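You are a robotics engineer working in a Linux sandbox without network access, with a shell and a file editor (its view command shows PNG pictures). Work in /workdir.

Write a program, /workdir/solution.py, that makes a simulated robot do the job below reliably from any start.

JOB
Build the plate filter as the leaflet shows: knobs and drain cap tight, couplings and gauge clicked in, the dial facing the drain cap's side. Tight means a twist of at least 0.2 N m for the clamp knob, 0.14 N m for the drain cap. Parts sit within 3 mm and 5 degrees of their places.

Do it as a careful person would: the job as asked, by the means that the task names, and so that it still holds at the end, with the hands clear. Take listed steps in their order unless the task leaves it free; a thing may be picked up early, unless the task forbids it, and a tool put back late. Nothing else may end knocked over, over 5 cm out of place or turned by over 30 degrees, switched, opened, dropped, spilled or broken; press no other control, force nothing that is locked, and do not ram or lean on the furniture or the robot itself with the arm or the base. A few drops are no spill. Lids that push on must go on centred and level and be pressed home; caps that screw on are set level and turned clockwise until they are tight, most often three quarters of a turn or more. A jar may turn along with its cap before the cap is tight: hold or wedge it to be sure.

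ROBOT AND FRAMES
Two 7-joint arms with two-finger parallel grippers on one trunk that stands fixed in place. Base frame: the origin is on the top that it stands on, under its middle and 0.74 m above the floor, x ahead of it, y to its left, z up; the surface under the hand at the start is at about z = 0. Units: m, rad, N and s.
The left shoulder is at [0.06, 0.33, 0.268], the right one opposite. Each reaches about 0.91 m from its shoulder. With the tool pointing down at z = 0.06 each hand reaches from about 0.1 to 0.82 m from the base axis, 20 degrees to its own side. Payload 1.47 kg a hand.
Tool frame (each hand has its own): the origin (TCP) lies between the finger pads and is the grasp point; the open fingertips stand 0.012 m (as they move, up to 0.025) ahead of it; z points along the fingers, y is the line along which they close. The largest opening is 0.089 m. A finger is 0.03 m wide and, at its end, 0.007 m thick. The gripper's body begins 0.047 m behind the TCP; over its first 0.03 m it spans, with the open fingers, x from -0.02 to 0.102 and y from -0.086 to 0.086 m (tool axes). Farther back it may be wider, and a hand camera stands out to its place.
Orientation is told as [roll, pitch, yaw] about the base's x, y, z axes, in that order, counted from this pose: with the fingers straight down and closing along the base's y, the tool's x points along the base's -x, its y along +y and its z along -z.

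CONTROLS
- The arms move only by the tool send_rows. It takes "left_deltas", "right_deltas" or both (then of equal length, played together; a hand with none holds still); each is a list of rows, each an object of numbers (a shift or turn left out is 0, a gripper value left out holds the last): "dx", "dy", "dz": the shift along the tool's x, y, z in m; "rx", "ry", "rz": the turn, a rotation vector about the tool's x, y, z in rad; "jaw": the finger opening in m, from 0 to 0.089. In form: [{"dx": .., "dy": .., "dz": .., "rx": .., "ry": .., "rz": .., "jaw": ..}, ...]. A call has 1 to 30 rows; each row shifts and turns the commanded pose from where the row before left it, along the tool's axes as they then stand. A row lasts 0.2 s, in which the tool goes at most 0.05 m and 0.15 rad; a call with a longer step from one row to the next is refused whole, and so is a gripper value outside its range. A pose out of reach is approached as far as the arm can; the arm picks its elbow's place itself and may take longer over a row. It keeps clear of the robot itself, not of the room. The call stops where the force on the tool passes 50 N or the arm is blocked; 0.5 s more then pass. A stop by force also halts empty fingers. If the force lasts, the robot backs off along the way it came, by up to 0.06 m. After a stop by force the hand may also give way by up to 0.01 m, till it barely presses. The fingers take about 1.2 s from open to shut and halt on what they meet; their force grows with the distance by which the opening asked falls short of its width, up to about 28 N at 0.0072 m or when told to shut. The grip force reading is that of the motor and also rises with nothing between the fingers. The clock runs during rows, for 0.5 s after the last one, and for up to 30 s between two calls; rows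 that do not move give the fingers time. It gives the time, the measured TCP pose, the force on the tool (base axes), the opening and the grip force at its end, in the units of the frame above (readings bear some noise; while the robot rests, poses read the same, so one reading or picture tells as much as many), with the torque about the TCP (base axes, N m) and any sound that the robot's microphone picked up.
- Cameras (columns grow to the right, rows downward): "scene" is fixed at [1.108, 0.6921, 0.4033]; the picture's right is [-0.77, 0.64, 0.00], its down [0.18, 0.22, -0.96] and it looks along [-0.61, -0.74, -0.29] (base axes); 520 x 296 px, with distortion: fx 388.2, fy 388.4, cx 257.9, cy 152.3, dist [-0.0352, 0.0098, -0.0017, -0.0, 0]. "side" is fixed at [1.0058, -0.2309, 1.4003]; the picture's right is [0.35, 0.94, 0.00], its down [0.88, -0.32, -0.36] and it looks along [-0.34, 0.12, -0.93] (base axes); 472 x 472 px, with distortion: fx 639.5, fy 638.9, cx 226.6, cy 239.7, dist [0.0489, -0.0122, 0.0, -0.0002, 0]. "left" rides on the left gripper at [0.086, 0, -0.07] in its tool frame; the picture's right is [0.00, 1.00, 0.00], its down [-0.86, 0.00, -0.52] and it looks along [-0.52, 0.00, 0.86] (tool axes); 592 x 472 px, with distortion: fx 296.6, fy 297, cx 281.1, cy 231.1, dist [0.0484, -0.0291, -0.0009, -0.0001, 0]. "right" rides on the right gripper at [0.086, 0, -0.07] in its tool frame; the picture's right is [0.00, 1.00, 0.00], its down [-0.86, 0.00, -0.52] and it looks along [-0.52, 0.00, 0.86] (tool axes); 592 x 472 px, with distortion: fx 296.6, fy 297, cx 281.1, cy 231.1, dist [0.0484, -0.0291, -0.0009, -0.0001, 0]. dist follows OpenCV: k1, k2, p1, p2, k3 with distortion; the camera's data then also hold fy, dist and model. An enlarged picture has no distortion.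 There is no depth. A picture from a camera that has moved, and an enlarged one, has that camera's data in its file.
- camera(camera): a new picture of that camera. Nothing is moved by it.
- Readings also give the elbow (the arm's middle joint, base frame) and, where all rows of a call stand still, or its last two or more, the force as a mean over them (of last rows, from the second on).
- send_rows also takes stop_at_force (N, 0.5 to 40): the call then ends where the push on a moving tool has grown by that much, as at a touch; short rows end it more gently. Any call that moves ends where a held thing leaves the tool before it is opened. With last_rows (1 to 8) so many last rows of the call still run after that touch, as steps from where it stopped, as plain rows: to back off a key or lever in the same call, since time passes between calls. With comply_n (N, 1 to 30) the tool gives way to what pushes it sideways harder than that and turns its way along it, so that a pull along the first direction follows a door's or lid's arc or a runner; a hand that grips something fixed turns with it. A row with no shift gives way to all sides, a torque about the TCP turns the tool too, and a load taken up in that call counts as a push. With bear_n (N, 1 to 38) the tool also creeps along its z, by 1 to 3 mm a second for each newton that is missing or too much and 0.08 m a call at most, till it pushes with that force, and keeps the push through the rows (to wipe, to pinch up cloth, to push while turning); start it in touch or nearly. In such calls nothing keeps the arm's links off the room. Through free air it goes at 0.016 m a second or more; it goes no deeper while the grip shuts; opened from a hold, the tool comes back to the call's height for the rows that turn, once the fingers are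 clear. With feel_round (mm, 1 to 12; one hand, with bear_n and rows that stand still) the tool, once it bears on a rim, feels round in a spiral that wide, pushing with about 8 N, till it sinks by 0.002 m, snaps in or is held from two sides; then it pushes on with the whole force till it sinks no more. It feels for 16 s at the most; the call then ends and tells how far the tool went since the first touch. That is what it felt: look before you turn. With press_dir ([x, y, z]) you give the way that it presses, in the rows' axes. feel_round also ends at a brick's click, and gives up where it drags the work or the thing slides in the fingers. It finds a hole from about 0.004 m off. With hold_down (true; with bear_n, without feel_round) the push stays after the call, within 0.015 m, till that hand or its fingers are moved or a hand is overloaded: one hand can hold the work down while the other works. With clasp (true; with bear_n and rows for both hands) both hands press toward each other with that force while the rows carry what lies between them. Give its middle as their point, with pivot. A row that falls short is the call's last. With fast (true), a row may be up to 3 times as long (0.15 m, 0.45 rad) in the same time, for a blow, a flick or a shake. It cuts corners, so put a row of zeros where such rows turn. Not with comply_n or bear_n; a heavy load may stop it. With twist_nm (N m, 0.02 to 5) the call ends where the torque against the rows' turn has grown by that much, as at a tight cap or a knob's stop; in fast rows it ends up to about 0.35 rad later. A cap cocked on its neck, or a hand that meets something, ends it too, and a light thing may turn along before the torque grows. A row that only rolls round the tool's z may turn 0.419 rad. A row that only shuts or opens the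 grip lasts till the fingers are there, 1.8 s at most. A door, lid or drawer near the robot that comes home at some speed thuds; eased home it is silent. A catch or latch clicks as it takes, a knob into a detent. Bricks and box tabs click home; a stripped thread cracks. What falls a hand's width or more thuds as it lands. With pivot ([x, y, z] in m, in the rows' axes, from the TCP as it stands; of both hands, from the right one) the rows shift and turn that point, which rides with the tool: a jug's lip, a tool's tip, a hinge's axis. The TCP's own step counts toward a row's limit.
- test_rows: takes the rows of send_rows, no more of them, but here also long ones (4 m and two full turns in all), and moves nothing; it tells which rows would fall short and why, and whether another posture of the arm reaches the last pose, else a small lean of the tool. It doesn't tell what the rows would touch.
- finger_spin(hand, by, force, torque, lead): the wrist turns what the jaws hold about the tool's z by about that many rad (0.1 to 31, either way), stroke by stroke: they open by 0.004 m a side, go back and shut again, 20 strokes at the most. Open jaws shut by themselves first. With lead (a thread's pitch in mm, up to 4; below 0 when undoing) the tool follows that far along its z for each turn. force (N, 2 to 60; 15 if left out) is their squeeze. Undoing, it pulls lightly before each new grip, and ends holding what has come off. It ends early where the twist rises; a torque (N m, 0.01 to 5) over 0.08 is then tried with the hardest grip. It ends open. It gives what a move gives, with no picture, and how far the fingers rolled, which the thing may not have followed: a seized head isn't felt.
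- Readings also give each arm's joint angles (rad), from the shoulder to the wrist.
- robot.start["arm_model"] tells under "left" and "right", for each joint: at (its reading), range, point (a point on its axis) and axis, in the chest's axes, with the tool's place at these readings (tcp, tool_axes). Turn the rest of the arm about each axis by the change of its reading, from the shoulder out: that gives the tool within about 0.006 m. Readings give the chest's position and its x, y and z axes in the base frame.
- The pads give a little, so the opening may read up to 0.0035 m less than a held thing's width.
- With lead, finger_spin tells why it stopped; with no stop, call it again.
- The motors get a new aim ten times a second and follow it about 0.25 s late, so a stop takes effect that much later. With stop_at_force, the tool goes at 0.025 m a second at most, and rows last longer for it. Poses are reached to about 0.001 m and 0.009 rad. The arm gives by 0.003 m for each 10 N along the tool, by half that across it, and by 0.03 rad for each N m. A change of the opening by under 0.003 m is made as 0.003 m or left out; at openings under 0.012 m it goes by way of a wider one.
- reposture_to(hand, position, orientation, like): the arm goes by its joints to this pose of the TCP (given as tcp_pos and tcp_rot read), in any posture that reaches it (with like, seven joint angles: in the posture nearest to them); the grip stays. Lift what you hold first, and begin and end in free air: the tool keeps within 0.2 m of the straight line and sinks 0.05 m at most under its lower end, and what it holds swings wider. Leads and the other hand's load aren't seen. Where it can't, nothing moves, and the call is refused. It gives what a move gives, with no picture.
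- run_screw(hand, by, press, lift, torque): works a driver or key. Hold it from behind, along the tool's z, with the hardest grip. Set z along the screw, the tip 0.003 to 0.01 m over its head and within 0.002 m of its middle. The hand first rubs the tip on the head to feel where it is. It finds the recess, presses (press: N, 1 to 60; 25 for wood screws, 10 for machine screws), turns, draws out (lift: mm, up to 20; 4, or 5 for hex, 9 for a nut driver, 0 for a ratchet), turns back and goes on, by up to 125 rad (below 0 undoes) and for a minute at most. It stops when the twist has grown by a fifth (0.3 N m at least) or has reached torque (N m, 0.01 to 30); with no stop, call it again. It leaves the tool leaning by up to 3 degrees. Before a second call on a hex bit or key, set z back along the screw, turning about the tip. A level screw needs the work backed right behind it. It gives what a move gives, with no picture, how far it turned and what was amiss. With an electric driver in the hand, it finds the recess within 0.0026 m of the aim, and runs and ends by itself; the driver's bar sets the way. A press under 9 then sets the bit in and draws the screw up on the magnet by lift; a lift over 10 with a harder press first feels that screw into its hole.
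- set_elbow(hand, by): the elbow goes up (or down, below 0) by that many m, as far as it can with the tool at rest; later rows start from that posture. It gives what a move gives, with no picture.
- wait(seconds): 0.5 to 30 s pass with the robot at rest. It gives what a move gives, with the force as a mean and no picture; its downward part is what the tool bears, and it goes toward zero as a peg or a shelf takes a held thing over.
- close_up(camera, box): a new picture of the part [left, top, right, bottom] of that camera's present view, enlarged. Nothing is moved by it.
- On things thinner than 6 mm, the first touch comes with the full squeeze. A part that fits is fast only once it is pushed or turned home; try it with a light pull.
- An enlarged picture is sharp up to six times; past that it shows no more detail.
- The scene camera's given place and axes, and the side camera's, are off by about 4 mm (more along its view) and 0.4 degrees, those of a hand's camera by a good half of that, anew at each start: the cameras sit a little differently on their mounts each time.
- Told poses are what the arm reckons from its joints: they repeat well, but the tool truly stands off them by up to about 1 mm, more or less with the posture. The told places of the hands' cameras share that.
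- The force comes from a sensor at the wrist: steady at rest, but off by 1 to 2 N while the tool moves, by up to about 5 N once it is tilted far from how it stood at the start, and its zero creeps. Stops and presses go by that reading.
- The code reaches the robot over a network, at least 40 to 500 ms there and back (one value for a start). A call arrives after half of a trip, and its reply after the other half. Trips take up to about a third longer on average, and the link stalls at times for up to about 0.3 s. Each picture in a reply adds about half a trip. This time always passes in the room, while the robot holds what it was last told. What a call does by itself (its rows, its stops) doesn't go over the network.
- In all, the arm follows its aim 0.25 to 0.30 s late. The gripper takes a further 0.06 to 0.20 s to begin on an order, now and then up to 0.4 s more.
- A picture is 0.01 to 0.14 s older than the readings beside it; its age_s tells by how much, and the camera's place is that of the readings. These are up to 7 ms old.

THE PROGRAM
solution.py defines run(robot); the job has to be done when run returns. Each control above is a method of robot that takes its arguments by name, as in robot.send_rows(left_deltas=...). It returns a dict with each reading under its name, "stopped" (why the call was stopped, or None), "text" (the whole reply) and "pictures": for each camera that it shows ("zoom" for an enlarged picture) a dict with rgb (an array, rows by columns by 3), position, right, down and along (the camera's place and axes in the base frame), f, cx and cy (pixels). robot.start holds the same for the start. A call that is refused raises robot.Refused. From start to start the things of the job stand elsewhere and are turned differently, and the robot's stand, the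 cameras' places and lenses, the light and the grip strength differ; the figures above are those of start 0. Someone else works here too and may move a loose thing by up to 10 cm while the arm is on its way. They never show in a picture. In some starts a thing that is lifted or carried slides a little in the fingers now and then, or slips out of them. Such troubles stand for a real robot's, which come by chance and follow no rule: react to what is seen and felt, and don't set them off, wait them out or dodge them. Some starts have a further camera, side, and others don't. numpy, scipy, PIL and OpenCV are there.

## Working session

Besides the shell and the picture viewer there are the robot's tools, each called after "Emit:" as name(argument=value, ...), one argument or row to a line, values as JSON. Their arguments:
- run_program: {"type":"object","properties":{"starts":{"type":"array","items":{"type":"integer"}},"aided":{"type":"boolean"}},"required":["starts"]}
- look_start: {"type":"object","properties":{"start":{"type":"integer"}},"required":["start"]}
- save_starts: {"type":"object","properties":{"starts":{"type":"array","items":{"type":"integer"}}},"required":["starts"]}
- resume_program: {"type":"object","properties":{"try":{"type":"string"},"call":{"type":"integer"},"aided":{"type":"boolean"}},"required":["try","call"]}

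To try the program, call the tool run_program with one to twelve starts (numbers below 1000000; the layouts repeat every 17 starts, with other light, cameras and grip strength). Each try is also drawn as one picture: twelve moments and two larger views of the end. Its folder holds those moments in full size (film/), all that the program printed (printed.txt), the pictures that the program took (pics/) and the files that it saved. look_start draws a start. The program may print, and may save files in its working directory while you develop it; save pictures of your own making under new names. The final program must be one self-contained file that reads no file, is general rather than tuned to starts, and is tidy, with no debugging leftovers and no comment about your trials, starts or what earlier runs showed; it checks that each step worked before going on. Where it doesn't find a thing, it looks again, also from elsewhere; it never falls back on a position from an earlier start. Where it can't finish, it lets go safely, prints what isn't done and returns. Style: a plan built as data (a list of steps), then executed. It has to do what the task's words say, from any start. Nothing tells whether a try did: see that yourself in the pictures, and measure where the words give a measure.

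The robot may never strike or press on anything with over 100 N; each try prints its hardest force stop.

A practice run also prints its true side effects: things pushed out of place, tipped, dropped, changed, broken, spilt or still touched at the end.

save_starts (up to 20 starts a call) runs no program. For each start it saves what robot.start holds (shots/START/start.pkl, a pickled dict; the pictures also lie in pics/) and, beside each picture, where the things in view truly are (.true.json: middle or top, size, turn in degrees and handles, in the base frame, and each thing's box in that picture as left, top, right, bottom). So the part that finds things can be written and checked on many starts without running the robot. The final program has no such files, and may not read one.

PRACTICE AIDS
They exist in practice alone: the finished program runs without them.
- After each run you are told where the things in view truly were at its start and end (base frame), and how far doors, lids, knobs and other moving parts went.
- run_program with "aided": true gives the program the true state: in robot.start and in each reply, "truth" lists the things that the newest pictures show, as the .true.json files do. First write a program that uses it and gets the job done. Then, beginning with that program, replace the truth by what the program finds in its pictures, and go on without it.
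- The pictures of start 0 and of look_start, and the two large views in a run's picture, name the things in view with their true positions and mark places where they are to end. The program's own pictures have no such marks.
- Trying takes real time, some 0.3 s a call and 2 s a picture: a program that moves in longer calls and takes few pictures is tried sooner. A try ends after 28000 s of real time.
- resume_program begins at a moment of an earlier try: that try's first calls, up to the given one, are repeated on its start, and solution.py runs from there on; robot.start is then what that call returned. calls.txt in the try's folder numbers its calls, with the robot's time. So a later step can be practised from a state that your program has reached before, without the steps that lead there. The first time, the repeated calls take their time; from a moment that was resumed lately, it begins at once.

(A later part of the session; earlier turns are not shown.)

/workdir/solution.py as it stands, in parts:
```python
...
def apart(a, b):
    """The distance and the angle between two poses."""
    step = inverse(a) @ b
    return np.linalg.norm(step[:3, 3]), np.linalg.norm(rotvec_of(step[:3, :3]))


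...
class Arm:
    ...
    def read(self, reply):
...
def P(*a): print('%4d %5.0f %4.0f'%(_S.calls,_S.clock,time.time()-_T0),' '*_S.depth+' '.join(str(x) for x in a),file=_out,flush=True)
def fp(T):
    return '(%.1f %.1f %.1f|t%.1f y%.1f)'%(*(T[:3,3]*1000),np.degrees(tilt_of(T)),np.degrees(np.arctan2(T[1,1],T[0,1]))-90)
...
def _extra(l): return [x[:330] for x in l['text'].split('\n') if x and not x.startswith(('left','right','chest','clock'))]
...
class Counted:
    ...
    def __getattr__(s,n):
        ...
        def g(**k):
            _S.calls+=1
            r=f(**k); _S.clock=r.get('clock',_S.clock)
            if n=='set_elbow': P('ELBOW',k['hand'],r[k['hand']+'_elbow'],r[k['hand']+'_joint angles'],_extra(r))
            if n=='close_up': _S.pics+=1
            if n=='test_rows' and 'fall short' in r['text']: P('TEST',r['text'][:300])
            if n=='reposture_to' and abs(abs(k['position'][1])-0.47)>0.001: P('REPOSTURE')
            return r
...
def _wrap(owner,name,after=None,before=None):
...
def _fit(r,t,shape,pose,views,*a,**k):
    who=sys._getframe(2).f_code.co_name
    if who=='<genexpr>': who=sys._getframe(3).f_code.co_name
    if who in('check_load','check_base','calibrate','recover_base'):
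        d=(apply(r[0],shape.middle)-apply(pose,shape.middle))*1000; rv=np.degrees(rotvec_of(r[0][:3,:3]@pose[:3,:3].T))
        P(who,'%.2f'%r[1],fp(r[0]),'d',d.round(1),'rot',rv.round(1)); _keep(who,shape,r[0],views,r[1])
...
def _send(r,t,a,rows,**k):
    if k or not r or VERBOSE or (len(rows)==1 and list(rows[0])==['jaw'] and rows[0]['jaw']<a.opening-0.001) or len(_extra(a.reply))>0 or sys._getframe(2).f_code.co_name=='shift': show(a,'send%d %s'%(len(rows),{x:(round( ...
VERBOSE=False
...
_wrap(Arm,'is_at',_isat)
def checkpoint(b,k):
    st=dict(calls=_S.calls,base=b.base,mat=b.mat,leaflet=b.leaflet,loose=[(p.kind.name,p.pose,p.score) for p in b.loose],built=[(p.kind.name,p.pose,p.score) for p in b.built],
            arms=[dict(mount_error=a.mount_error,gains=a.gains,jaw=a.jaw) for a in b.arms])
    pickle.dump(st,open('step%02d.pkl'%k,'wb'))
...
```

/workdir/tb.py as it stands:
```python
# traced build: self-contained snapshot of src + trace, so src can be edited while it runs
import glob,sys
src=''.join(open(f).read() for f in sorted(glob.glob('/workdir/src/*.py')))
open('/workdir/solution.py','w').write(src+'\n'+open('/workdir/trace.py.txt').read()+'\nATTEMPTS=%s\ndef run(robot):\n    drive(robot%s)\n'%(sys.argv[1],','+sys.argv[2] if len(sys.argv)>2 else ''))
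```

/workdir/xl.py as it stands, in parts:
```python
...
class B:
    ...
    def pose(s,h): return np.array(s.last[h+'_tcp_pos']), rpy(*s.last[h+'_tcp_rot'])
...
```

```bash
cd /workdir && cat src/j_fasten.py src/k_plan.py
```

```text
# ---------------------------------------------------------------- screwing down and pressing home

PITCH = 1.25 * MM
KNOB_TWIST, CAP_TWIST = 0.36, 0.26      # N m, with a margin over what counts as tight
KNOB_GRIP = GRIPS["knob"][0]
FLAT = np.pi / 3


def roll(arm, angle, step=0.349, **options):
    """Turn the hand about its own z. Gives False if the twist ended that early."""
    count = int(np.ceil(abs(angle) / step - 1e-6))
    aim = spun(arm.aim, angle)
    if count and not arm.send([{"rz": angle / count}] * count, **options):
        return False
    if apart(aim, arm.pose)[0] < 1.7 * MM:
        arm.aim = aim
    return True


def upright_on(seat, pose):
    """A pose on a seat's axis, with the height and the turn of another."""
    return frame(axes_from(Z, pose[:3, 1]), (*seat[:2, 3], pose[2, 3]))


def knob_tool(arm, knob, wanted_roll):
    """The pose that holds a knob across its flats with the wrist rolled no less than wanted, and least so."""
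    tools = [spun(knob.pose, spin) @ KNOB_GRIP.tool for spin in SPINS["knob"]]
    return min(tools, key=lambda tool: (arm.roll_at(tool) - wanted_roll) % (2 * np.pi))


def turn_knob(bench, arm, knob, angle, limit, step):
    """Turn a knob clockwise by up to an angle, in one stroke. Gives whether it resisted with the twist given."""
    tool = knob_tool(arm, knob, max(-ROLL_LIMIT, min(-angle / 2 - FLAT / 2, arm.roll - FLAT)))
    if apart(tool, arm.pose)[0] < 4 * MM:
        roll(arm, FLAT * np.round((arm.roll_at(tool) - arm.roll) / FLAT))
        arm.settle(tool)
    else:
        reach_down(bench, arm, tool, KNOB_GRIP.width + WIDE, 0.022)
    zero, before = arm.twist, arm.pose
    arm.set_jaw(KNOB_GRIP.width - 8 * MM)
    if abs(arm.opening - KNOB_GRIP.width) > 3.5 * MM:
        raise Trouble("the fingers missed the knob")
    free = roll(arm, min(angle, ROLL_LIMIT - arm.roll), step, twist_nm=max(limit - (arm.twist - zero), 0.05))
    resisted = not free or arm.twist - zero > 0.8 * limit
    turned = (yaw_and_lean(before[:3, :3])[0] - yaw_and_lean(arm.pose[:3, :3])[0] + 0.2) % (2 * np.pi) - 0.2
    knob.pose = raised(spun(knob.pose, -turned), -PITCH * turned / (2 * np.pi))
    arm.set_jaw(KNOB_GRIP.width + 10 * MM)
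    return resisted


def measure_knob(bench, arm, knob, seat):
    """See how far down a knob is on its rod, and how it is turned."""
    withdraw(arm, KNOB_GRIP.width + WIDE, 0.03)
    for twice in (False, True):
        seen, _ = sight(bench, arm, knob, twice)
        across, _, tilt = off_seat(knob.kind, seen.pose, seat)
        if seen.score > SURE - 0.1 and across < 2.5 * MM and tilt < 0.15:
            knob.pose = upright_on(seat, seen.pose)
            return
    bench.built.remove(knob)
    bench.lost.append(knob.middle)
    raise Trouble("the knob is not on its rod")


def start_knob(bench, kind, seat):
    """Set a knob on its rod and run it down till it is nearly on the head."""
    knob = in_seat(bench, kind, seat)
    if knob is None:
        arm = bring(bench, kind, seat).put.arm
        roll(arm, FLAT * np.floor((ROLL_LIMIT - arm.roll) / FLAT), bear_n=3)
        knob = Part(kind, upright_on(bench.base @ seat, arm.pose @ arm.load.pose))
        knob.pose[2, 3] = (bench.base @ seat)[2, 3] - 0.8 * PITCH
        bench.built.append(knob)
        arm.load = None
        arm.set_jaw(KNOB_GRIP.width + 10 * MM)
    else:
        arm = bench.nearest_arm(knob.middle)
    goal = bench.base[2, 3] + (HEAD_SEAT + HEAD_THICKNESS + 0.9) * MM
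    for _ in range(3):
        resisted = False
        while not resisted and knob.pose[2, 3] > goal + 0.15 * MM:
            angle = (knob.pose[2, 3] - goal) / PITCH * 2 * np.pi
            resisted = turn_knob(bench, arm, knob, min(angle, 5 * FLAT), 0.3, 0.349)
        measure_knob(bench, arm, knob, bench.base @ seat)
        if knob.pose[2, 3] < goal + 1.2 * MM:
            return
    raise Trouble("the knob does not run down its rod")


def tighten_knobs(bench):
    """Tighten the two knobs by turns, so that the head stays level, till both resist."""
    knobs = [part for part in bench.built if part.kind.family == "knob"]
    arm = bench.nearest_arm(bench.base[:3, 3])
    firm = 0
    for knob in itertools.islice(itertools.cycle(knobs[::-1]), 36):
        firm = firm + 1 if turn_knob(bench, arm, knob, 2.1, KNOB_TWIST, 0.15) else 0
        if firm == 3:
            break
    else:
        raise Trouble("the knobs do not get tight")
    for knob in knobs:
        measure_knob(bench, arm, knob, knob.pose)
        if knob.pose[2, 3] > bench.base[2, 3] + (HEAD_SEAT + HEAD_THICKNESS + 2) * MM:
            raise Trouble("a knob is stuck above the head")


def cap_stroke(bench, cap):
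    """The arm and the longest clear run of tool poses, a clockwise turn of the cap, that the stack leaves room for."""
    clutter, best = bench.clutter(cap), (None, [], np.inf)
    for arm, hold in itertools.product(bench.arms, CAP_TURNING_GRIPS):
        run = []
        for spin in np.arange(1.5, -1.51, -0.1):
            tool = frame(bench.base[:3, :3] @ turn(Z * spin), cap.pose[:3, 3]) @ hold.tool
            clear = arm.strain(tool) < 1.3 and clutter.gaps(arm, tool, hold.width + NARROW)[0] > 3 * MM
            run = run + [tool] if clear and (not run or abs(arm.roll_at(tool) - arm.roll_at(run[-1])) < 1) else []
            cost = hold.cost + 8 / max(len(run), 0.1) + max(map(arm.strain, run[::4]), default=0)
            if len(run) > 3 and cost < best[2]:
                best = arm, run, cost
    if best[0] is None:
        raise Trouble("there is no room to turn the drain cap")
    return best[:2]


CAP_TURNING_GRIPS = [grip(25.7, h, lean=lean, camera=camera, cost=0.1 * abs(h - 6) + 0.01 * lean)
                     for lean, h in ((0, 7), (12, 7), (20, 7), (28, 7), (36, 7)) for camera in (0, 180)]


def tighten_cap(bench, kind, seat):
    """Turn the cap down stroke by stroke, with the hand leaning away from the stack, till it resists twice over."""
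    cap, width = seated(bench, kind, seat), CAP_TURNING_GRIPS[0].width
    cap.pose = upright_on(bench.base @ seat, cap.pose)
    arm, run = cap_stroke(bench, cap)
    bench.go(arm, raised(run[0], 0.03), width + WIDE)
    change = check_base(bench, arm, cap.middle)
    run = [change @ tool for tool in run]
    reach_down(bench, arm, run[0], width + NARROW, 0.03)
    firm, turned = 0, 0.0
    while firm < 2:
        if turned > 10 * np.pi:
            raise Trouble("the drain cap does not get tight")
        zero = arm.twist
        arm.set_jaw(width - 8 * MM)
        if abs(arm.opening - width) > 3 * MM:
            raise Trouble("the fingers missed the drain cap")
        free = arm.move(*(raised(tool, -MM) for tool in run[1:]), twist_nm=max(CAP_TWIST - (arm.twist - zero), 0.05))
        firm = 0 if free else firm + 1
        arm.set_jaw(width + NARROW)
        reached = min(range(len(run)), key=lambda k: apart(run[k], arm.pose)[1])
        turned += 0.1 * max(reached, 1)
        run = [raised(tool, -0.1 * reached * PITCH / (2 * np.pi)) for tool in run]
        if firm < 2:
            arm.move(*run[reached::-1])
    withdraw(arm, width + NARROW)
    confirm_seated(bench, arm, cap, bench.base @ seat)


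PRESS_FORCE = 46
GIVE_DOWN, GIVE_ACROSS = 0.6 * MM, 0.15 * MM      # by which the arm yields for each newton
PRESS_GRIPS = {"coupling": grip(12, 28.2), "gauge": grip(0, 74)}      # fingertips on the collar, astride the barb; on the rim
DIAL_GRIP = grip(18.2, 54)


def hold_from_above(bench, part, grip, spins):
    """The easiest hold of either arm on a part that stands in its seat."""
    pose, clutter = upright_on(part.pose, part.pose), bench.clutter(part)
    holds = [hold for arm in bench.arms if (hold := best_hold(clutter, arm, grip, pose, spins, (NARROW,)))]
    if not holds:
        raise Trouble(f"there is no clear way down to the {part.kind.name}")
    return min(holds, key=lambda hold: hold.cost + 0.5 * hold.arm.parked())


def push_straight(arm, home):
    """Push down, harder step by step, till there is a click, and ease off. Gives whether there was, and how far above home.

    The arm bends sideways and the hand tips under the load, which would jam the part: each step takes that back.
    """
    tip, level = frame(p=Z * fingertip(arm.opening)), np.array([1, 1, 0])
    rest, start, told, zero, lead = arm.pose, arm.pose @ tip, arm.pose, arm.force, 0 * X
    for _ in range(16):
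        force, now = arm.force - zero, apply(arm.pose, tip[:3, 3])
        if "snap" in arm.reply["text"] or force[2] > PRESS_FORCE - 2:
            break
        drift = (0.3 * (now - start[:3, 3]) - force * GIVE_ACROSS) * level
        lead = lead - 0.4 * drift
        goal = frame(home[:3, :3], now + lead - drift - Z * GIVE_DOWN * min(5, PRESS_FORCE - force[2])) @ inverse(tip)
        told = told @ inverse(arm.pose) @ goal
        if not arm.send([row_between(arm.pose, goal)]):
            told = arm.pose
            break
    clicked, height = "snap" in arm.reply["text"], arm.height_over(home)
    arm.aim = told
    arm.move(raised(rest, 2 * MM), shift=0.02)
    return clicked, height


def press_home(bench, kind, seat):
    """Press a plugged-in part down with the fingertips till it clicks, or is as deep as its seat lets it go."""
    part, grip = seated(bench, kind, seat), PRESS_GRIPS[kind.family]
    hold = hold_from_above(bench, part, grip, spread(12))
    arm, astride = hold.arm, kind.family == "coupling"
    bench.go(arm, raised(hold.tool, 0.03), astride * (grip.width + WIDE))
    if astride:
        check_base(bench, arm, part.middle)
    seat = bench.base @ seat
    home = frame(hold.tool[:3, :3], seat[:3, 3] + Z * grip.tool[2, 3])
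    above = raised(home, max(part.pose[2, 3] - seat[2, 3], 0) + 4 * MM)
    reach_down(bench, arm, above, astride * (grip.width + WIDE), 0.024)
    arm.set_jaw(grip.width)
    arm.move(raised(home, -2 * MM), shift=3 * MM, stop_at_force=TOUCH)
    clicked, depth = push_straight(arm, home)
    withdraw(arm, astride * (grip.width + NARROW))
    part.pose = upright_on(seat, raised(part.pose, seat[2, 3] + depth - part.pose[2, 3]))
    if not clicked or abs(depth) > 2.5 * MM:
        confirm_seated(bench, arm, part, seat)
        if depth > 1.5 * MM:
            raise Trouble(f"the {kind.name} has not clicked in")


def dial_error(bench, gauge):
    """By how much the dial is turned, anticlockwise, from facing the drain's side."""
    x, y, _ = gauge.pose[:3, 0] @ bench.base[:3, :3]
    return np.arctan2(y, x)


def face_dial(bench, kind, seat):
    """Turn the gauge in its socket till its dial faces the drain's side."""
    for _ in range(4):
        fit_part(bench, kind, seat)
        gauge = bench.built_at(kind, seat)
        error = dial_error(bench, gauge)
        if abs(error) < 0.04:
            return
        hold = hold_from_above(bench, gauge, DIAL_GRIP, spread(2))
        arm = hold.arm
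        reach_down(bench, arm, hold.tool, DIAL_GRIP.width + WIDE)
        arm.set_jaw(DIAL_GRIP.width - 4 * MM)
        before = arm.roll
        roll(arm, np.clip(error, -ROLL_LIMIT - arm.roll, ROLL_LIMIT - arm.roll), 0.1, twist_nm=0.25)
        gauge.pose = spun(gauge.pose, before - arm.roll)
        withdraw(arm, DIAL_GRIP.width + WIDE)
    raise Trouble("the dial won't face the drain cap's side")


# ---------------------------------------------------------------- the plan

HEAD_SEAT = PEDESTAL_TOP + 5 * LAYER
ATTEMPTS = 6


def seat_at(x, y, z):
    return frame(p=np.array([x, y, z]) * MM)


@dataclass
class Step:
    outcome: str
    action: callable
    part: str = None
    seat: np.ndarray = None

    def do(self, bench):
        self.action(bench, *((KINDS[self.part], self.seat) if self.part else ()))


def make_plan():
    """The leaflet's steps. Seats are told from the base: x toward the drain, y along the rods."""
    plan = [Step("bench surveyed", Bench.survey)]
    layers = (("feed", "coarse"), ("drain", "coarse"), ("feed", "fine"), ("drain", "fine"), ("feed", "fine"))
    for k, (plate, pad) in enumerate(layers):
        height = PEDESTAL_TOP + k * LAYER
        plan += [Step(f"layer {k + 1}: {plate} plate on the rods", fit_part, f"{plate} plate", seat_at(0, 0, height)),
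                 Step(f"layer {k + 1}: {pad} pad in its plate", fit_part, f"{pad} pad", seat_at(0, 0, height + PLATE_FLOOR))]
    red, blue = (seat_at(PORT_X, side * PORT_SPAN, PORT_TOP - PLUG) for side in (-1, 1))
    gauge = seat_at(0, 0, HEAD_SEAT + HEAD_TOP - PLUG)
    return plan + [
        Step("head on the stack", fit_part, "head", seat_at(0, 0, HEAD_SEAT)),
        Step("first knob on its rod", start_knob, "knob", seat_at(0, -ROD_SPAN, ROD_TOP - 2.5)),
        Step("second knob on its rod", start_knob, "knob", seat_at(0, ROD_SPAN, ROD_TOP - 2.5)),
        Step("knobs tight", tighten_knobs),
        Step("drain cap on the drain", fit_part, "drain cap", seat_at(PORT_X, 0, BASE_TOP + 3)),
        Step("drain cap tight", tighten_cap, "drain cap", seat_at(PORT_X, 0, BASE_TOP + 1.5)),
        Step("red coupling in its port", fit_part, "red coupling", red),
        Step("red coupling clicked in", press_home, "red coupling", red),
        Step("blue coupling in its port", fit_part, "blue coupling", blue),
        Step("blue coupling clicked in", press_home, "blue coupling", blue),
        Step("gauge in the head", fit_part, "gauge", gauge),
        Step("dial toward the drain cap's side", face_dial, "gauge", gauge),
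        Step("gauge clicked in", press_home, "gauge", gauge),
        Step("dial still toward the drain cap's side", face_dial, "gauge", gauge),
    ]


def execute(bench, step):
    """Do a step, trying again after trouble. Gives whether it is done."""
    for _ in range(ATTEMPTS):
        trouble = trouble_with(step.do, bench)
        if trouble is None:
            return True
        print(f"{step.outcome}: {trouble}")
        if further := trouble_with(clear_hands, bench, trouble):
            trouble_with(clear_hands, bench, further)
        if isinstance(trouble, Hopeless):
            break
    return False


def run(robot):
    bench, plan = Bench(robot), make_plan()
    done = list(itertools.takewhile(lambda step: execute(bench, step), plan))
    if bench.base is not None:
        for arm in bench.arms:
            trouble_with(bench.park, arm)
    left = [step.outcome for step in plan[len(done):]]
    print("Not done: " + "; ".join(left) if left else "The plate filter is built.")
```

```bash
cd /workdir && python - <<'EOF'
s=open('trace.py.txt').read()
s=s.replace("""len(_extra(a.reply))>0 or sys._getframe(2).f_code.co_name=='shift'""","""any(w in a.reply['text'] for w in ('heard','leant')) or sys._getframe(2).f_code.co_name=='push_straight'""")
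s=s.replace("""if n=='reposture_to' and abs(abs(k['position'][1])-0.47)>0.001: P('REPOSTURE')""","""if n=='reposture_to' and abs(abs(k['position'][1])-0.47)>0.001: P('REPOSTURE',sys._getframe(3).f_code.co_name,'q3 %.2f'%r[k['hand']+'_joint angles'][2],_extra(r) or '')""")
s=s.replace("""def checkpoint(b,k):""","""def _settle(r,t,a,pose,finely=False):
    if finely: P('settled',((a.pose[:3,3]-pose[:3,3])*1000).round(2),'%.4f'%apart(a.pose,pose)[1],'q3 %.2f'%a.joints[2])
_wrap(Arm,'settle',_settle)
def _pol(r,t,part,views,*a,**k):
    if sys._getframe(2).f_code.co_name=='examine': P('polished',r.kind.name,'%.2f'%r.score,fp(r.pose),'cpu%.1f'%t)
_wrap(None,'polished',_pol)
_wrap(None,'push_straight',lambda r,t,*a:P('PUSH',r))
def checkpoint(b,k):""")
s=s.replace("if who in('check_load','check_base','calibrate','recover_base'):","if who in('check_load','check_base','recover_base') or who=='calibrate':")
open('trace.py.txt','w').write(s)
EOF
python tb.py 3 && python -c "
import ast;ast.parse(open('/workdir/solution.py').read())" && ls runs | tail -5; nproc; free -g
```

```text
031_start0
032_start1
032_start3
032_start4
032_start7
2
               total        used        free      shared  buff/cache   available
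Mem:               3           0           3           0           0           3
Swap:              0           0           0
```

```bash
cd /workdir && python tb.py 3 '[0,17,18,19,20]'
```

```text
(no output)
```

Emit:
run_program(
  starts=[2,3,9,14],
  aided=true,
)

```text
start 2: the program ran to its end; ended at 281 s after 201 calls; force stops 1, the hardest at 50 N; side effects: none; picture: runs/033_start2/film.png
truly, at the start (base frame, m): feed plate middle [0.485, -0.17, 0.021], turned 90.0 degrees; coarse pad middle [0.595, 0.33, 0.019], turned 90.0 degrees; drain plate middle [0.585, -0.315, 0.021], turned 90.0 degrees; coarse pad middle [0.515, 0.17, 0.019], turned 90.0 degrees; feed plate middle [0.385, -0.315, 0.021], turned 90.0 degrees; fine pad middle [0.595, 0.17, 0.019], turned 90.0 degrees; drain plate middle [0.585, -0.17, 0.021], turned 90.0 degrees; fine pad middle [0.515, 0.25, 0.019], turned 90.0 degrees; feed plate middle [0.485, -0.315, 0.021], turned 90.0 degrees; fine pad middle [0.595, 0.25, 0.019], turned 90.0 degrees; filter head middle [0.339, -0.195, 0.026], turned -90.0 degrees; clamp knob middle [0.593, 0.114, 0.023], turned 156.0 degrees; clamp knob middle [0.325, -0.002, 0.023], turned 15.0 degrees; inlet coupling middle [0.379, 0.124, 0.018], turned 97.0 degrees; outlet coupling middle [0.405, 0.264, 0.018], turned 94.0 degrees; drain cap middle [0.479, 0.336, 0.017], turned -80.0 degrees
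truly, at the end (base frame, m): feed plate middle [0.485, -0.17, 0.021], turned 90.0 degrees; coarse pad middle [0.595, 0.33, 0.019], turned 90.0 degrees; drain plate middle [0.585, -0.315, 0.021], turned 90.0 degrees; coarse pad middle [0.515, 0.17, 0.019], turned 90.0 degrees; feed plate middle [0.385, -0.315, 0.021], turned 90.0 degrees; fine pad middle [0.595, 0.17, 0.019], turned 90.0 degrees; drain plate middle [0.585, -0.17, 0.021], turned 90.0 degrees; fine pad middle [0.515, 0.25, 0.019], turned 90.0 degrees; feed plate middle [0.485, -0.315, 0.021], turned 90.0 degrees; fine pad middle [0.595, 0.25, 0.019], turned 90.0 degrees; filter head middle [0.339, -0.195, 0.026], turned -90.0 degrees; clamp knob middle [0.593, 0.114, 0.023], turned 156.0 degrees; clamp knob middle [0.325, -0.002, 0.023], turned 15.0 degrees; inlet coupling middle [0.516, -0.042, 0.055], turned -41.0 degrees; outlet coupling middle [0.516, 0.082, 0.055], turned 90.0 degrees; drain cap middle [0.479, 0.336, 0.017], turned -80.0 degrees
DONE

start 3: the program ran to its end; ended at 333 s after 213 calls; force stops 0; side effects: none; picture: runs/033_start3/film.png
truly, at the start (base frame, m): feed plate middle [0.535, -0.17, 0.021], turned 90.0 degrees; coarse pad middle [0.645, 0.33, 0.019], turned 90.0 degrees; drain plate middle [0.635, -0.315, 0.021], turned 90.0 degrees; coarse pad middle [0.565, 0.17, 0.019], turned 90.0 degrees; feed plate middle [0.435, -0.315, 0.021], turned 90.0 degrees; fine pad middle [0.645, 0.17, 0.019], turned 90.0 degrees; drain plate middle [0.635, -0.17, 0.021], turned 90.0 degrees; fine pad middle [0.565, 0.25, 0.019], turned 90.0 degrees; feed plate middle [0.535, -0.315, 0.021], turned 90.0 degrees; fine pad middle [0.645, 0.25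, 0.019], turned 90.0 degrees; filter head middle [0.425, -0.187, 0.03], turned -77.0 degrees; clamp knob middle [0.385, 0.09, 0.023], turned 133.0 degrees; clamp knob middle [0.459, 0.157, 0.023], turned -118.0 degrees; inlet coupling middle [0.613, 0.061, 0.018], turned -110.0 degrees; outlet coupling middle [0.719, 0.226, 0.01], turned 52.0 degrees; drain cap middle [0.514, 0.386, 0.017], turned -110.0 degrees
truly, at the end (base frame, m): feed plate middle [0.535, -0.17, 0.021], turned 90.0 degrees; coarse pad middle [0.645, 0.33, 0.019], turned 90.0 degrees; drain plate middle [0.635, -0.315, 0.021], turned 90.0 degrees; coarse pad middle [0.565, 0.17, 0.019], turned 90.0 degrees; feed plate middle [0.435, -0.315, 0.021], turned 90.0 degrees; fine pad middle [0.645, 0.17, 0.019], turned 90.0 degrees; drain plate middle [0.635, -0.17, 0.021], turned 90.0 degrees; fine pad middle [0.565, 0.25, 0.019], turned 90.0 degrees; feed plate middle [0.535, -0.315, 0.021], turned 90.0 degrees; fine pad middle [0.645, 0.25, 0.019], turned 90.0 degrees; filter head middle [0.425, -0.187, 0.03], turned -77.0 degrees; clamp knob middle [0.385, 0.09, 0.023], turned 133.0 degrees; clamp knob middle [0.459, 0.157, 0.023], turned -118.0 degrees; inlet coupling middle [0.566, -0.042, 0.055], turned -90.0 degrees; outlet coupling middle [0.566, 0.082, 0.055], turned -158.0 degrees; drain cap middle [0.514, 0.386, 0.017], turned -110.0 degrees
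DONE

start 9: the program ran to its end; ended at 313 s after 205 calls; force stops 0; side effects: none; picture: runs/033_start9/film.png
truly, at the start (base frame, m): feed plate middle [0.535, -0.27, 0.021], turned 90.0 degrees; coarse pad middle [0.645, 0.23, 0.019], turned 90.0 degrees; drain plate middle [0.635, -0.415, 0.021], turned 90.0 degrees; coarse pad middle [0.565, 0.07, 0.019], turned 90.0 degrees; feed plate middle [0.435, -0.415, 0.021], turned 90.0 degrees; fine pad middle [0.645, 0.07, 0.019], turned 90.0 degrees; drain plate middle [0.635, -0.27, 0.021], turned 90.0 degrees; fine pad middle [0.565, 0.15, 0.019], turned 90.0 degrees; feed plate middle [0.535, -0.415, 0.021], turned 90.0 degrees; fine pad middle [0.645, 0.15, 0.019], turned 90.0 degrees; filter head middle [0.412, -0.262, 0.03], turned -47.0 degrees; clamp knob middle [0.379, 0.078, 0.023], turned -34.0 degrees; clamp knob middle [0.665, -0.069, 0.023], turned 79.0 degrees; inlet coupling middle [0.634, 0.01, 0.018], turned 143.0 degrees; outlet coupling middle [0.708, 0.003, 0.011], turned 42.0 degrees; drain cap middle [0.569, 0.282, 0.017], turned 124.0 degrees
truly, at the end (base frame, m): feed plate middle [0.535, -0.27, 0.021], turned 90.0 degrees; coarse pad middle [0.645, 0.23, 0.019], turned 90.0 degrees; drain plate middle [0.635, -0.415, 0.021], turned 90.0 degrees; coarse pad middle [0.565, 0.07, 0.019], turned 90.0 degrees; feed plate middle [0.435, -0.415, 0.021], turned 90.0 degrees; fine pad middle [0.645, 0.07, 0.019], turned 90.0 degrees; drain plate middle [0.635, -0.27, 0.021], turned 90.0 degrees; fine pad middle [0.565, 0.15, 0.019], turned 90.0 degrees; feed plate middle [0.535, -0.415, 0.021], turned 90.0 degrees; fine pad middle [0.645, 0.15, 0.019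], turned 90.0 degrees; filter head middle [0.412, -0.262, 0.03], turned -47.0 degrees; clamp knob middle [0.379, 0.078, 0.023], turned -34.0 degrees; clamp knob middle [0.665, -0.069, 0.023], turned 79.0 degrees; inlet coupling middle [0.566, -0.142, 0.055], turned 68.0 degrees; outlet coupling middle [0.566, -0.018, 0.055], turned -47.0 degrees; drain cap middle [0.569, 0.282, 0.017], turned 124.0 degrees
DONE

start 14: the program ran to its end; ended at 228 s after 212 calls; force stops 0; side effects: none; picture: runs/033_start14/film.png
truly, at the start (base frame, m): feed plate middle [0.535, -0.27, 0.021], turned 90.0 degrees; coarse pad middle [0.645, 0.23, 0.019], turned 90.0 degrees; drain plate middle [0.635, -0.415, 0.021], turned 90.0 degrees; coarse pad middle [0.565, 0.07, 0.019], turned 90.0 degrees; feed plate middle [0.435, -0.415, 0.021], turned 90.0 degrees; fine pad middle [0.645, 0.07, 0.019], turned 90.0 degrees; drain plate middle [0.635, -0.27, 0.021], turned 90.0 degrees; fine pad middle [0.565, 0.15, 0.019], turned 90.0 degrees; feed plate middle [0.535, -0.415, 0.021], turned 90.0 degrees; fine pad middle [0.645, 0.15, 0.019], turned 90.0 degrees; filter head middle [0.41, -0.278, 0.028], turned 174.0 degrees; clamp knob middle [0.428, -0.039, 0.023], turned 82.0 degrees; clamp knob middle [0.485, 0.14, 0.023], turned 90.0 degrees; inlet coupling middle [0.725, 0.151, 0.01], turned 2.0 degrees; outlet coupling middle [0.422, 0.014, 0.018], turned -43.0 degrees; drain cap middle [0.515, 0.211, 0.017], turned -78.0 degrees
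truly, at the end (base frame, m): feed plate middle [0.535, -0.27, 0.021], turned 90.0 degrees; coarse pad middle [0.645, 0.23, 0.019], turned 90.0 degrees; drain plate middle [0.635, -0.415, 0.021], turned 90.0 degrees; coarse pad middle [0.565, 0.07, 0.019], turned 90.0 degrees; feed plate middle [0.435, -0.415, 0.021], turned 90.0 degrees; fine pad middle [0.645, 0.07, 0.019], turned 90.0 degrees; drain plate middle [0.635, -0.27, 0.021], turned 90.0 degrees; fine pad middle [0.565, 0.15, 0.019], turned 90.0 degrees; feed plate middle [0.535, -0.415, 0.021], turned 90.0 degrees; fine pad middle [0.645, 0.15, 0.019], turned 90.0 degrees; filter head middle [0.41, -0.278, 0.028], turned 174.0 degrees; clamp knob middle [0.428, -0.039, 0.023], turned 82.0 degrees; clamp knob middle [0.485, 0.14, 0.023], turned 90.0 degrees; inlet coupling middle [0.725, 0.151, 0.01], turned 2.0 degrees; outlet coupling middle [0.422, 0.014, 0.018], turned -43.0 degrees; drain cap middle [0.515, 0.211, 0.017], turned -78.0 degrees
red coupling in its port: no red coupling is to be seen
```

```bash
cd /workdir && cut -c1-260 runs/033_start3/dbg.txt; echo; cut -c1-400 runs/033_start14/dbg.txt | grep -v calibrate
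```

```text
   0     0    0 === STEP 0 bench surveyed
   5    10   10 find_base (503.0 20.3 8.1|t0.1 y-0.1) 0.8672071265743295
  29    39   32  calibrate 0.77 (501.6 18.9 6.2|t0.2 y0.2) d [-1.5 -1.3 -1.8] rot [-0.1 -0.2  0.3]
  29    39   33  calibrate 0.77 (501.6 19.0 6.2|t0.2 y0.2) d [-1.5 -1.3 -1.8] rot [-0.1 -0.2  0.9]
  29    39   33  calibrate 0.77 (501.6 18.9 6.2|t0.2 y0.2) d [-1.5 -1.3 -1.8] rot [-0.1 -0.2 -0.4]
  29    39   33  calibrate 0.77 (501.6 18.9 6.2|t0.2 y0.2) d [-4.  -1.3 -1.8] rot [-0.1 -0.2  0.3]
  29    39   33  calibrate 0.77 (501.6 18.9 6.2|t0.2 y0.2) d [ 1.  -1.3 -1.8] rot [-0.1 -0.2  0.3]
  29    39   33 mount [-0.4 -0.3  1.3] [-0.23  0.4  -0.13] [1.6618 1.5263 1.506 ]
  70    85   73  calibrate 0.80 (499.0 19.3 6.6|t0.0 y0.0) d [-2.6  0.3 -1.4] rot [-0.   0.  -0.2]
  70    85   73  calibrate 0.80 (499.0 19.3 6.6|t0.0 y-0.0) d [-2.6  0.4 -1.4] rot [-0.   0.   0.5]
  70    85   73  calibrate 0.80 (499.0 19.3 6.6|t0.0 y0.0) d [-2.6  0.3 -1.4] rot [-0.   0.  -0.9]
  70    85   73  calibrate 0.80 (499.0 19.3 6.6|t0.0 y0.0) d [-5.1  0.3 -1.4] rot [-0.  -0.  -0.2]
  70    85   74  calibrate 0.80 (499.0 19.3 6.6|t0.0 y0.0) d [-0.1  0.3 -1.4] rot [-0.   0.  -0.2]
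  70    85   74 mount [-0.6 -1.4 -0.1] [-0.04 -0.14  0.11] [1.378  1.2832 1.3021]
  83    96   91 leaflet (317.0 -44.8 0.0|t0.0 y-4.5) cpu3.2
  83    96  128 stock cpu20.9 MISSING [] feed plate 0.87 (533.7 -170.7 14.5|t0.2 y-0.0); feed plate 0.87 (533.5 -315.5 16.1|t1.2 y-0.1); fine pad 0.85 (567.0 249.1 15.6|t2.6 y0.9); fine pad 0.81 (647.3 169.3 14.0|t1.3 y-2.5); coarse pad 0.80 (567.0 169.3 14.1|
  83    96  128 === STEP 17 red coupling in its port
  83    96  129 ROUTE red coupling (634.8 51.1 21.0|t91.6 y-199.1) pick r(608.1 60.5 42.5|y2.809 l-0.141,-0.387) c0.18 r-1.7 o35 put r(568.9 -64.6 64.1|y1.746 l1.169,0.206) c0.81 r-2.3 o27 g0.30 cpu0.6
  91   132  151 examine red coupling 0.66 (635.3 52.9 17.9|t90.0 y-199.5) d [ 0.5  1.9 -2.5] nv 2
  91   132  151 examine red coupling 0.66 (635.2 52.9 17.8|t89.8 y-199.4) d [-0.1  0.   0.2] nv 2
  91   132  152 polished red coupling 0.66 (635.2 52.9 17.8|t89.8 y-199.4) cpu0.2
  91   132  152 ROUTE red coupling (635.2 52.9 17.8|t89.8 y-199.4) pick r(609.2 62.2 40.2|y2.804 l-0.132,-0.356) c0.20 r-1.7 o35 put r(568.9 -64.6 64.1|y1.746 l1.169,0.206) c0.81 r-2.3 o27 g0.30 cpu0.3
  94   139  156 send9 {'stop_at_force': 4.5} r(608.6 62.4 40.3|y2.807 l-0.137,-0.355) r-1.74 q3 0.0 e0.43 F[0.8 0.7 0.4] T-0.06 w34.7 
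  95   141  160 send1  r(608.9 62.5 41.3|y2.806 l-0.133,-0.360) r-1.74 q3 0.0 e0.43 F[-0.8  2.2  2.7] T-0.05 w19.6 
 102   154  175 REPOSTURE trouble_with q3 -0.20 
 105   157  180 check_load 0.80 (564.0 -41.6 51.5|t0.2 y-80.0) d [-0.4 -0.6 -0.1] rot [-0.5  0.  -0. ]
 106   157  181 check_base 0.72 (498.6 19.1 6.9|t0.1 y0.0) d [-0.4 -0.2 -1.1] rot [-0.1 -0.   0. ]
 112   162  191 settled [-0.04  1.02 -0.01] 0.0100 q3 -0.10
 113   165  195 send8 {'stop_at_force': 3.5} r(569.5 -64.4 68.2|y1.753 l1.166,0.199) r-2.51 q3 -0.1 e0.45 F[ 0.5  1.2 -2.4] T0.08 w19.6 ['stopped in row 6 (right hand): FORCE']
 114   171  210 send1 {'bear_n': 9.0, 'feel_round': 3.0, 'press_dir': ''} r(570.2 -64.8 63.3|y1.775 l1.183,0.237) r-2.51 q3 -0.1 e0.44 F[ 0.1 -0.1 -0.9] T0.06 w19.6 ['the right tool went since the first touch: [0.0005, -0.0001, -0.0033]', 'stopped in row 1 (ri
 120   179  217 sight red coupling 0.73 (565.1 -42.7 36.3|t2.4 y-79.4) d [-0.8  0.4  0.8] nv 1
 120   179  217 === STEP 18 red coupling clicked in
 125   189  224 REPOSTURE trouble_with q3 -0.19 
 128   193  227 check_base 0.71 (499.0 19.5 7.4|t0.0 y-0.0) d [ 0.4  0.4 -0.6] rot [-0.  -0.  -0.1]
 130   198  230 send6 {'stop_at_force': 4.5} r(565.3 -42.1 94.4|y-1.388 l-0.003,-0.003) r1.80 q3 -0.3 e0.49 F[0.1 0.  0.3] T0.01 w27.2 
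 132   201  235 send5 {'stop_at_force': 3.5} r(565.0 -42.5 88.2|y-1.388 l-0.003,-0.001) r1.80 q3 -0.3 e0.49 F[-0.3 -0.1  0.6] T0.0 w12.3 ['stopped in row 5 (right hand): FORCE']
 133   202  237  send1  r(565.5 -42.5 88.0|y-1.388 l0.005,0.003) r1.79 q3 -0.3 e0.49 F[-1.7 -1.3  4.7] T0.0 w12.3 
 134   203  239  send1  r(565.9 -42.4 87.7|y-1.388 l-0.001,-0.005) r1.80 q3 -0.3 e0.49 F[-3.  -1.4  9.3] T0.01 w12.9 
 135   204  241  send1  r(565.7 -42.6 87.4|y-1.388 l0.002,-0.009) r1.80 q3 -0.3 e0.49 F[-2.6 -1.2 12.9] T0.0 w12.9 
 136   205  243  send1  r(565.8 -42.5 87.0|y-1.381 l0.005,0.001) r1.78 q3 -0.3 e0.49 F[-1.6 -1.8 15.2] T-0.01 w12.9 
 137   206  245  send1  r(565.6 -42.5 86.2|y-1.389 l-0.005,-0.003) r1.80 q3 -0.3 e0.49 F[-1.8 -1.8 18.2] T-0.01 w12.9 
 138   207  247  send1  r(565.1 -43.6 82.5|y-1.391 l0.006,-0.006) r1.79 q3 -0.3 e0.49 F[ 0.5 -1.5 16.3] T0.0 w12.9 ['heard: snap']
 139   208  249 PUSH (True, np.float64(-0.0011879107495423313))
 141   211  251 === STEP 19 blue coupling in its port
 141   211  251 ROUTE blue coupling (738.9 209.7 10.2|t87.6 y-220.5) pick l(718.5 227.7 34.1|y2.433 l-0.323,-0.356) c0.90 r-2.3 o35 put l(569.0 103.9 64.5|y-1.746 l-1.031,0.182) c0.59 r2.2 o27 g0.30 cpu0.4
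 153   228  264 examine blue coupling 0.71 (738.9 210.4 8.9|t87.4 y-219.4) d [-0.2  0.4 -1.2] nv 2
 153   228  264 examine blue coupling 0.71 (738.9 210.4 8.9|t87.4 y-219.7) d [0.  0.  0.1] nv 2
 153   228  264 polished blue coupling 0.71 (738.9 210.4 8.9|t87.4 y-219.4) cpu0.2
 153   228  265 ROUTE blue coupling (738.9 210.4 8.9|t87.4 y-219.4) pick l(718.2 228.0 32.9|y2.452 l-0.315,-0.361) c1.00 r-2.2 o35 put l(569.0 103.9 64.5|y-1.746 l-1.031,0.182) c0.59 r2.2 o27 g0.30 cpu0.6
 157   236  270 send9 {'stop_at_force': 4.5} l(718.8 227.7 35.2|y2.450 l-0.318,-0.360) r-2.10 q3 0.2 e0.45 F[ 1.5 -0.5  1. ] T0.03 w34.7 ['stopped in row 9 (left hand): FORCE']
 158   237  273 send1 {'stop_at_force': 4.5} l(718.4 227.8 35.8|y2.450 l-0.318,-0.364) r-2.10 q3 0.2 e0.45 F[ 2.3 -1.2  3.7] T0.08 w34.7 
 160   241  278 send1  l(717.0 228.0 33.5|y2.452 l-0.318,-0.362) r-2.10 q3 0.2 e0.45 F[ 0.3 -0.6  0.8] T0.01 w19.9 
 166   251  287 REPOSTURE trouble_with q3 -0.02 
 171   264  300 REPOSTURE trouble_with q3 -0.19 
 173   266  304 check_load 0.83 (564.5 78.5 51.7|t2.8 y79.9) d [-0.1 -1.   0.2] rot [-2.4  0.4  0. ]
 174   266  306 check_base 0.65 (500.8 19.8 6.0|t0.1 y0.3) d [ 1.7  0.3 -2. ] rot [ 0.1 -0.   0.3]
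 180   272  317 settled [-0.33 -1.1  -0.21] 0.0054 q3 -0.17
 181   274  321 send8 {'stop_at_force': 3.5} l(570.3 105.0 70.4|y-1.739 l-0.985,0.170) r2.43 q3 -0.2 e0.47 F[ 0.6 -0.5  1.4] T-0.11 w19.6 ['stopped in row 6 (left hand): FORCE']
 182   290  353 send1 {'bear_n': 9.0, 'feel_round': 3.0, 'press_dir': ''} l(570.3 104.8 63.9|y-1.791 l-1.005,0.201) r2.47 q3 -0.1 e0.46 F[-0.4  0.1  2. ] T-0.08 w19.6 ['the left tool went since the first touch: [-0.0003, -0.0001, -0.0052]', 'stopped in row 1 (
 188   296  359 sight blue coupling 0.64 (567.3 81.5 35.0|t3.4 y81.6) d [ 0.9 -0.2  0.7] nv 1
 188   296  359 === STEP 20 blue coupling clicked in
 193   308  365 REPOSTURE trouble_with q3 -0.20 
 196   311  368 check_base 0.63 (501.2 20.2 7.2|t0.0 y0.1) d [ 0.4  0.4 -0.8] rot [-0.  -0.  -0.3]
 199   316  371 send7 {'stop_at_force': 4.5} l(566.5 82.0 92.5|y1.426 l0.004,-0.001) r-1.78 q3 -0.3 e0.50 F[ 0.1 -0.1  0.6] T0.01 w26.9 
 201   319  375 send4 {'stop_at_force': 3.5} l(567.4 81.8 89.0|y1.426 l0.004,-0.001) r-1.78 q3 -0.3 e0.50 F[ 0.2 -0.2  1.5] T0.0 w11.5 ['stopped in row 4 (left hand): FORCE']
 202   320  377  send1  l(567.7 81.8 88.9|y1.426 l0.002,-0.002) r-1.78 q3 -0.3 e0.50 F[-1.4  0.6  5.8] T0.01 w12.0 
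 203   321  379  send1  l(567.9 82.1 88.8|y1.428 l-0.010,-0.002) r-1.77 q3 -0.3 e0.50 F[-1.6  1.2  9.8] T0.01 w12.0 
 204   322  381  send1  l(568.2 81.7 88.7|y1.421 l-0.000,-0.002) r-1.77 q3 -0.3 e0.50 F[-1.7  1.2 13.6] T0.0 w12.0 
 205   323  383  send1  l(568.1 81.9 88.2|y1.421 l-0.001,-0.004) r-1.77 q3 -0.3 e0.50 F[-2.8  1.2 17. ] T-0.01 w12.0 
 206   324  385  send1  l(567.8 82.1 87.8|y1.430 l-0.004,-0.000) r-1.77 q3 -0.3 e0.50 F[-2.6  1.3 20.1] T0.0 w12.0 
 207   326  388  send1  l(567.7 82.0 87.5|y1.423 l-0.002,-0.002) r-1.77 q3 -0.3 e0.50 F[-1.7  1.3 22.9] T0.01 w12.0 
 208   327  390  send1  l(567.2 82.0 86.7|y1.424 l-0.001,-0.005) r-1.77 q3 -0.3 e0.50 F[-2.   1.5 26.5] T-0.01 w12.0 
 209   328  392  send1  l(567.0 82.2 86.5|y1.426 l-0.003,-0.007) r-1.77 q3 -0.3 e0.50 F[-0.3  0.9 28.3] T-0.02 w12.3 
 210   329  394  send1  l(567.2 83.0 82.8|y1.428 l0.002,-0.005) r-1.78 q3 -0.3 e0.50 F[ 4.1 -0.4 25.6] T0.01 w12.9 ['heard: snap']
 211   330  397 PUSH (True, np.float64(-0.0008879107495423366))
 213   333  399 === DONE

   0     0    0 === STEP 0 bench surveyed
   7    12   11 find_base (500.0 -77.4 6.9|t0.1 y-0.1) 0.7606865444315534
  13    21   17  REPOSTURE trouble_with q3 -0.17 
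  30    35   31 mount [1.3 0.7 0.3] [-0.09  0.21 -0.03] [1.4304 1.381  1.4045]
  41    44   40 REPOSTURE trouble_with q3 -0.02 
  50    57   50  REPOSTURE trouble_with q3 1.27 
  54    63   54  REPOSTURE trouble_with q3 -0.02 
  76    80   73 mount [-2.3 -0.5 -2.2] [-0.27 -0.1   0.3 ] [1.2151 1.16   1.1792]
  92    90   88 leaflet (333.7 -124.0 0.0|t0.0 y-0.8) cpu3.0
  92    90  137 stock cpu27.0 MISSING ['knob'] fine pad 0.88 (564.0 149.7 16.9|t2.4 y0.6); fine pad 0.74 (643.9 149.7 16.8|t2.0 y1.8); feed plate 0.68 (536.2 -414.1 17.6|t0.6 y-0.7); coarse pad 0.68 (564.5 70.3 12.9|t7.2 y3.7); gauge 0.67 (383.7 258.7 18.1|t89.5 y-74.5); drain cap 0.64 (513.8 211.1 9.4|t3.1 y-1.2); coarse pad 0.63 (644.3 229.8 16.6|t3.9 y5.9); feed plate 0.63 (536.2 -268.1 14.5|t2
 123   140  188 stock cpu9.0 MISSING [] fine pad 0.88 (564.0 149.7 16.9|t2.4 y0.6); fine pad 0.74 (643.9 149.7 16.8|t2.0 y1.8); feed plate 0.68 (536.2 -414.1 17.6|t0.6 y-0.7); coarse pad 0.68 (564.5 70.3 12.9|t7.2 y3.7); gauge 0.67 (383.7 258.7 18.1|t89.5 y-74.5); drain cap 0.64 (513.8 211.1 9.4|t3.1 y-1.2); coarse pad 0.63 (644.3 229.8 16.6|t3.9 y5.9); feed plate 0.63 (536.2 -268.1 14.5|t2.8 y-0.
 123   140  188 === STEP 17 red coupling in its port
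 123   140  190 ROUTE red coupling (720.8 175.3 9.4|t85.2 y-83.8) pick l(723.5 152.2 35.5|y-1.478 l0.176,0.037) c1.69 r1.1 o35 put l(577.7 -120.5 61.6|y-2.108 l-1.125,0.670) c1.76 r2.0 o27 g0.95 cpu2.3
 130   159  203 examine red coupling 0.49 (723.9 175.1 7.8|t87.2 y-88.7) d [ 1.5 -0.3 -2.3] nv 2
 130   159  203 examine red coupling 0.49 (723.9 175.1 7.9|t87.2 y-89.0) d [ 0.1 -0.  -0.3] nv 2
 130   159  203 polished red coupling 0.49 (723.9 175.1 7.8|t87.2 y-88.7) cpu0.2
 144   176  218 stock cpu0.7 MISSING ['red coupling'] fine pad 0.88 (564.0 149.7 16.9|t2.4 y0.6); fine pad 0.74 (643.9 149.7 16.8|t2.0 y1.8); feed plate 0.68 (536.2 -414.1 17.6|t0.6 y-0.7); coarse pad 0.68 (564.5 70.3 12.9|t7.2 y3.7); gauge 0.67 (383.7 258.7 18.1|t89.5 y-74.5); drain cap 0.64 (513.8 211.1 9.4|t3.1 y-1.2); coarse pad 0.63 (644.3 229.8 16.6|t3.9 y5.9); feed plate 0.63 (536.2 -268.1 
 177   199  242 stock cpu0.7 MISSING ['red coupling'] fine pad 0.88 (564.0 149.7 16.9|t2.4 y0.6); fine pad 0.74 (643.9 149.7 16.8|t2.0 y1.8); feed plate 0.68 (536.2 -414.1 17.6|t0.6 y-0.7); coarse pad 0.68 (564.5 70.3 12.9|t7.2 y3.7); gauge 0.67 (383.7 258.7 18.1|t89.5 y-74.5); drain cap 0.64 (513.8 211.1 9.4|t3.1 y-1.2); coarse pad 0.63 (644.3 229.8 16.6|t3.9 y5.9); feed plate 0.63 (536.2 -268.1 
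 209   223  264 stock cpu0.8 MISSING ['red coupling'] fine pad 0.88 (564.0 149.7 16.9|t2.4 y0.6); fine pad 0.74 (643.9 149.7 16.8|t2.0 y1.8); feed plate 0.68 (536.2 -414.1 17.6|t0.6 y-0.7); coarse pad 0.68 (564.5 70.3 12.9|t7.2 y3.7); gauge 0.67 (383.7 258.7 18.1|t89.5 y-74.5); drain cap 0.64 (513.8 211.1 9.4|t3.1 y-1.2); coarse pad 0.63 (644.3 229.8 16.6|t3.9 y5.9); feed plate 0.63 (536.2 -268.1 
 209   223  264 TROUBLE Hopeless('no red coupling is to be seen')
 212   228  267 GAVE UP
```

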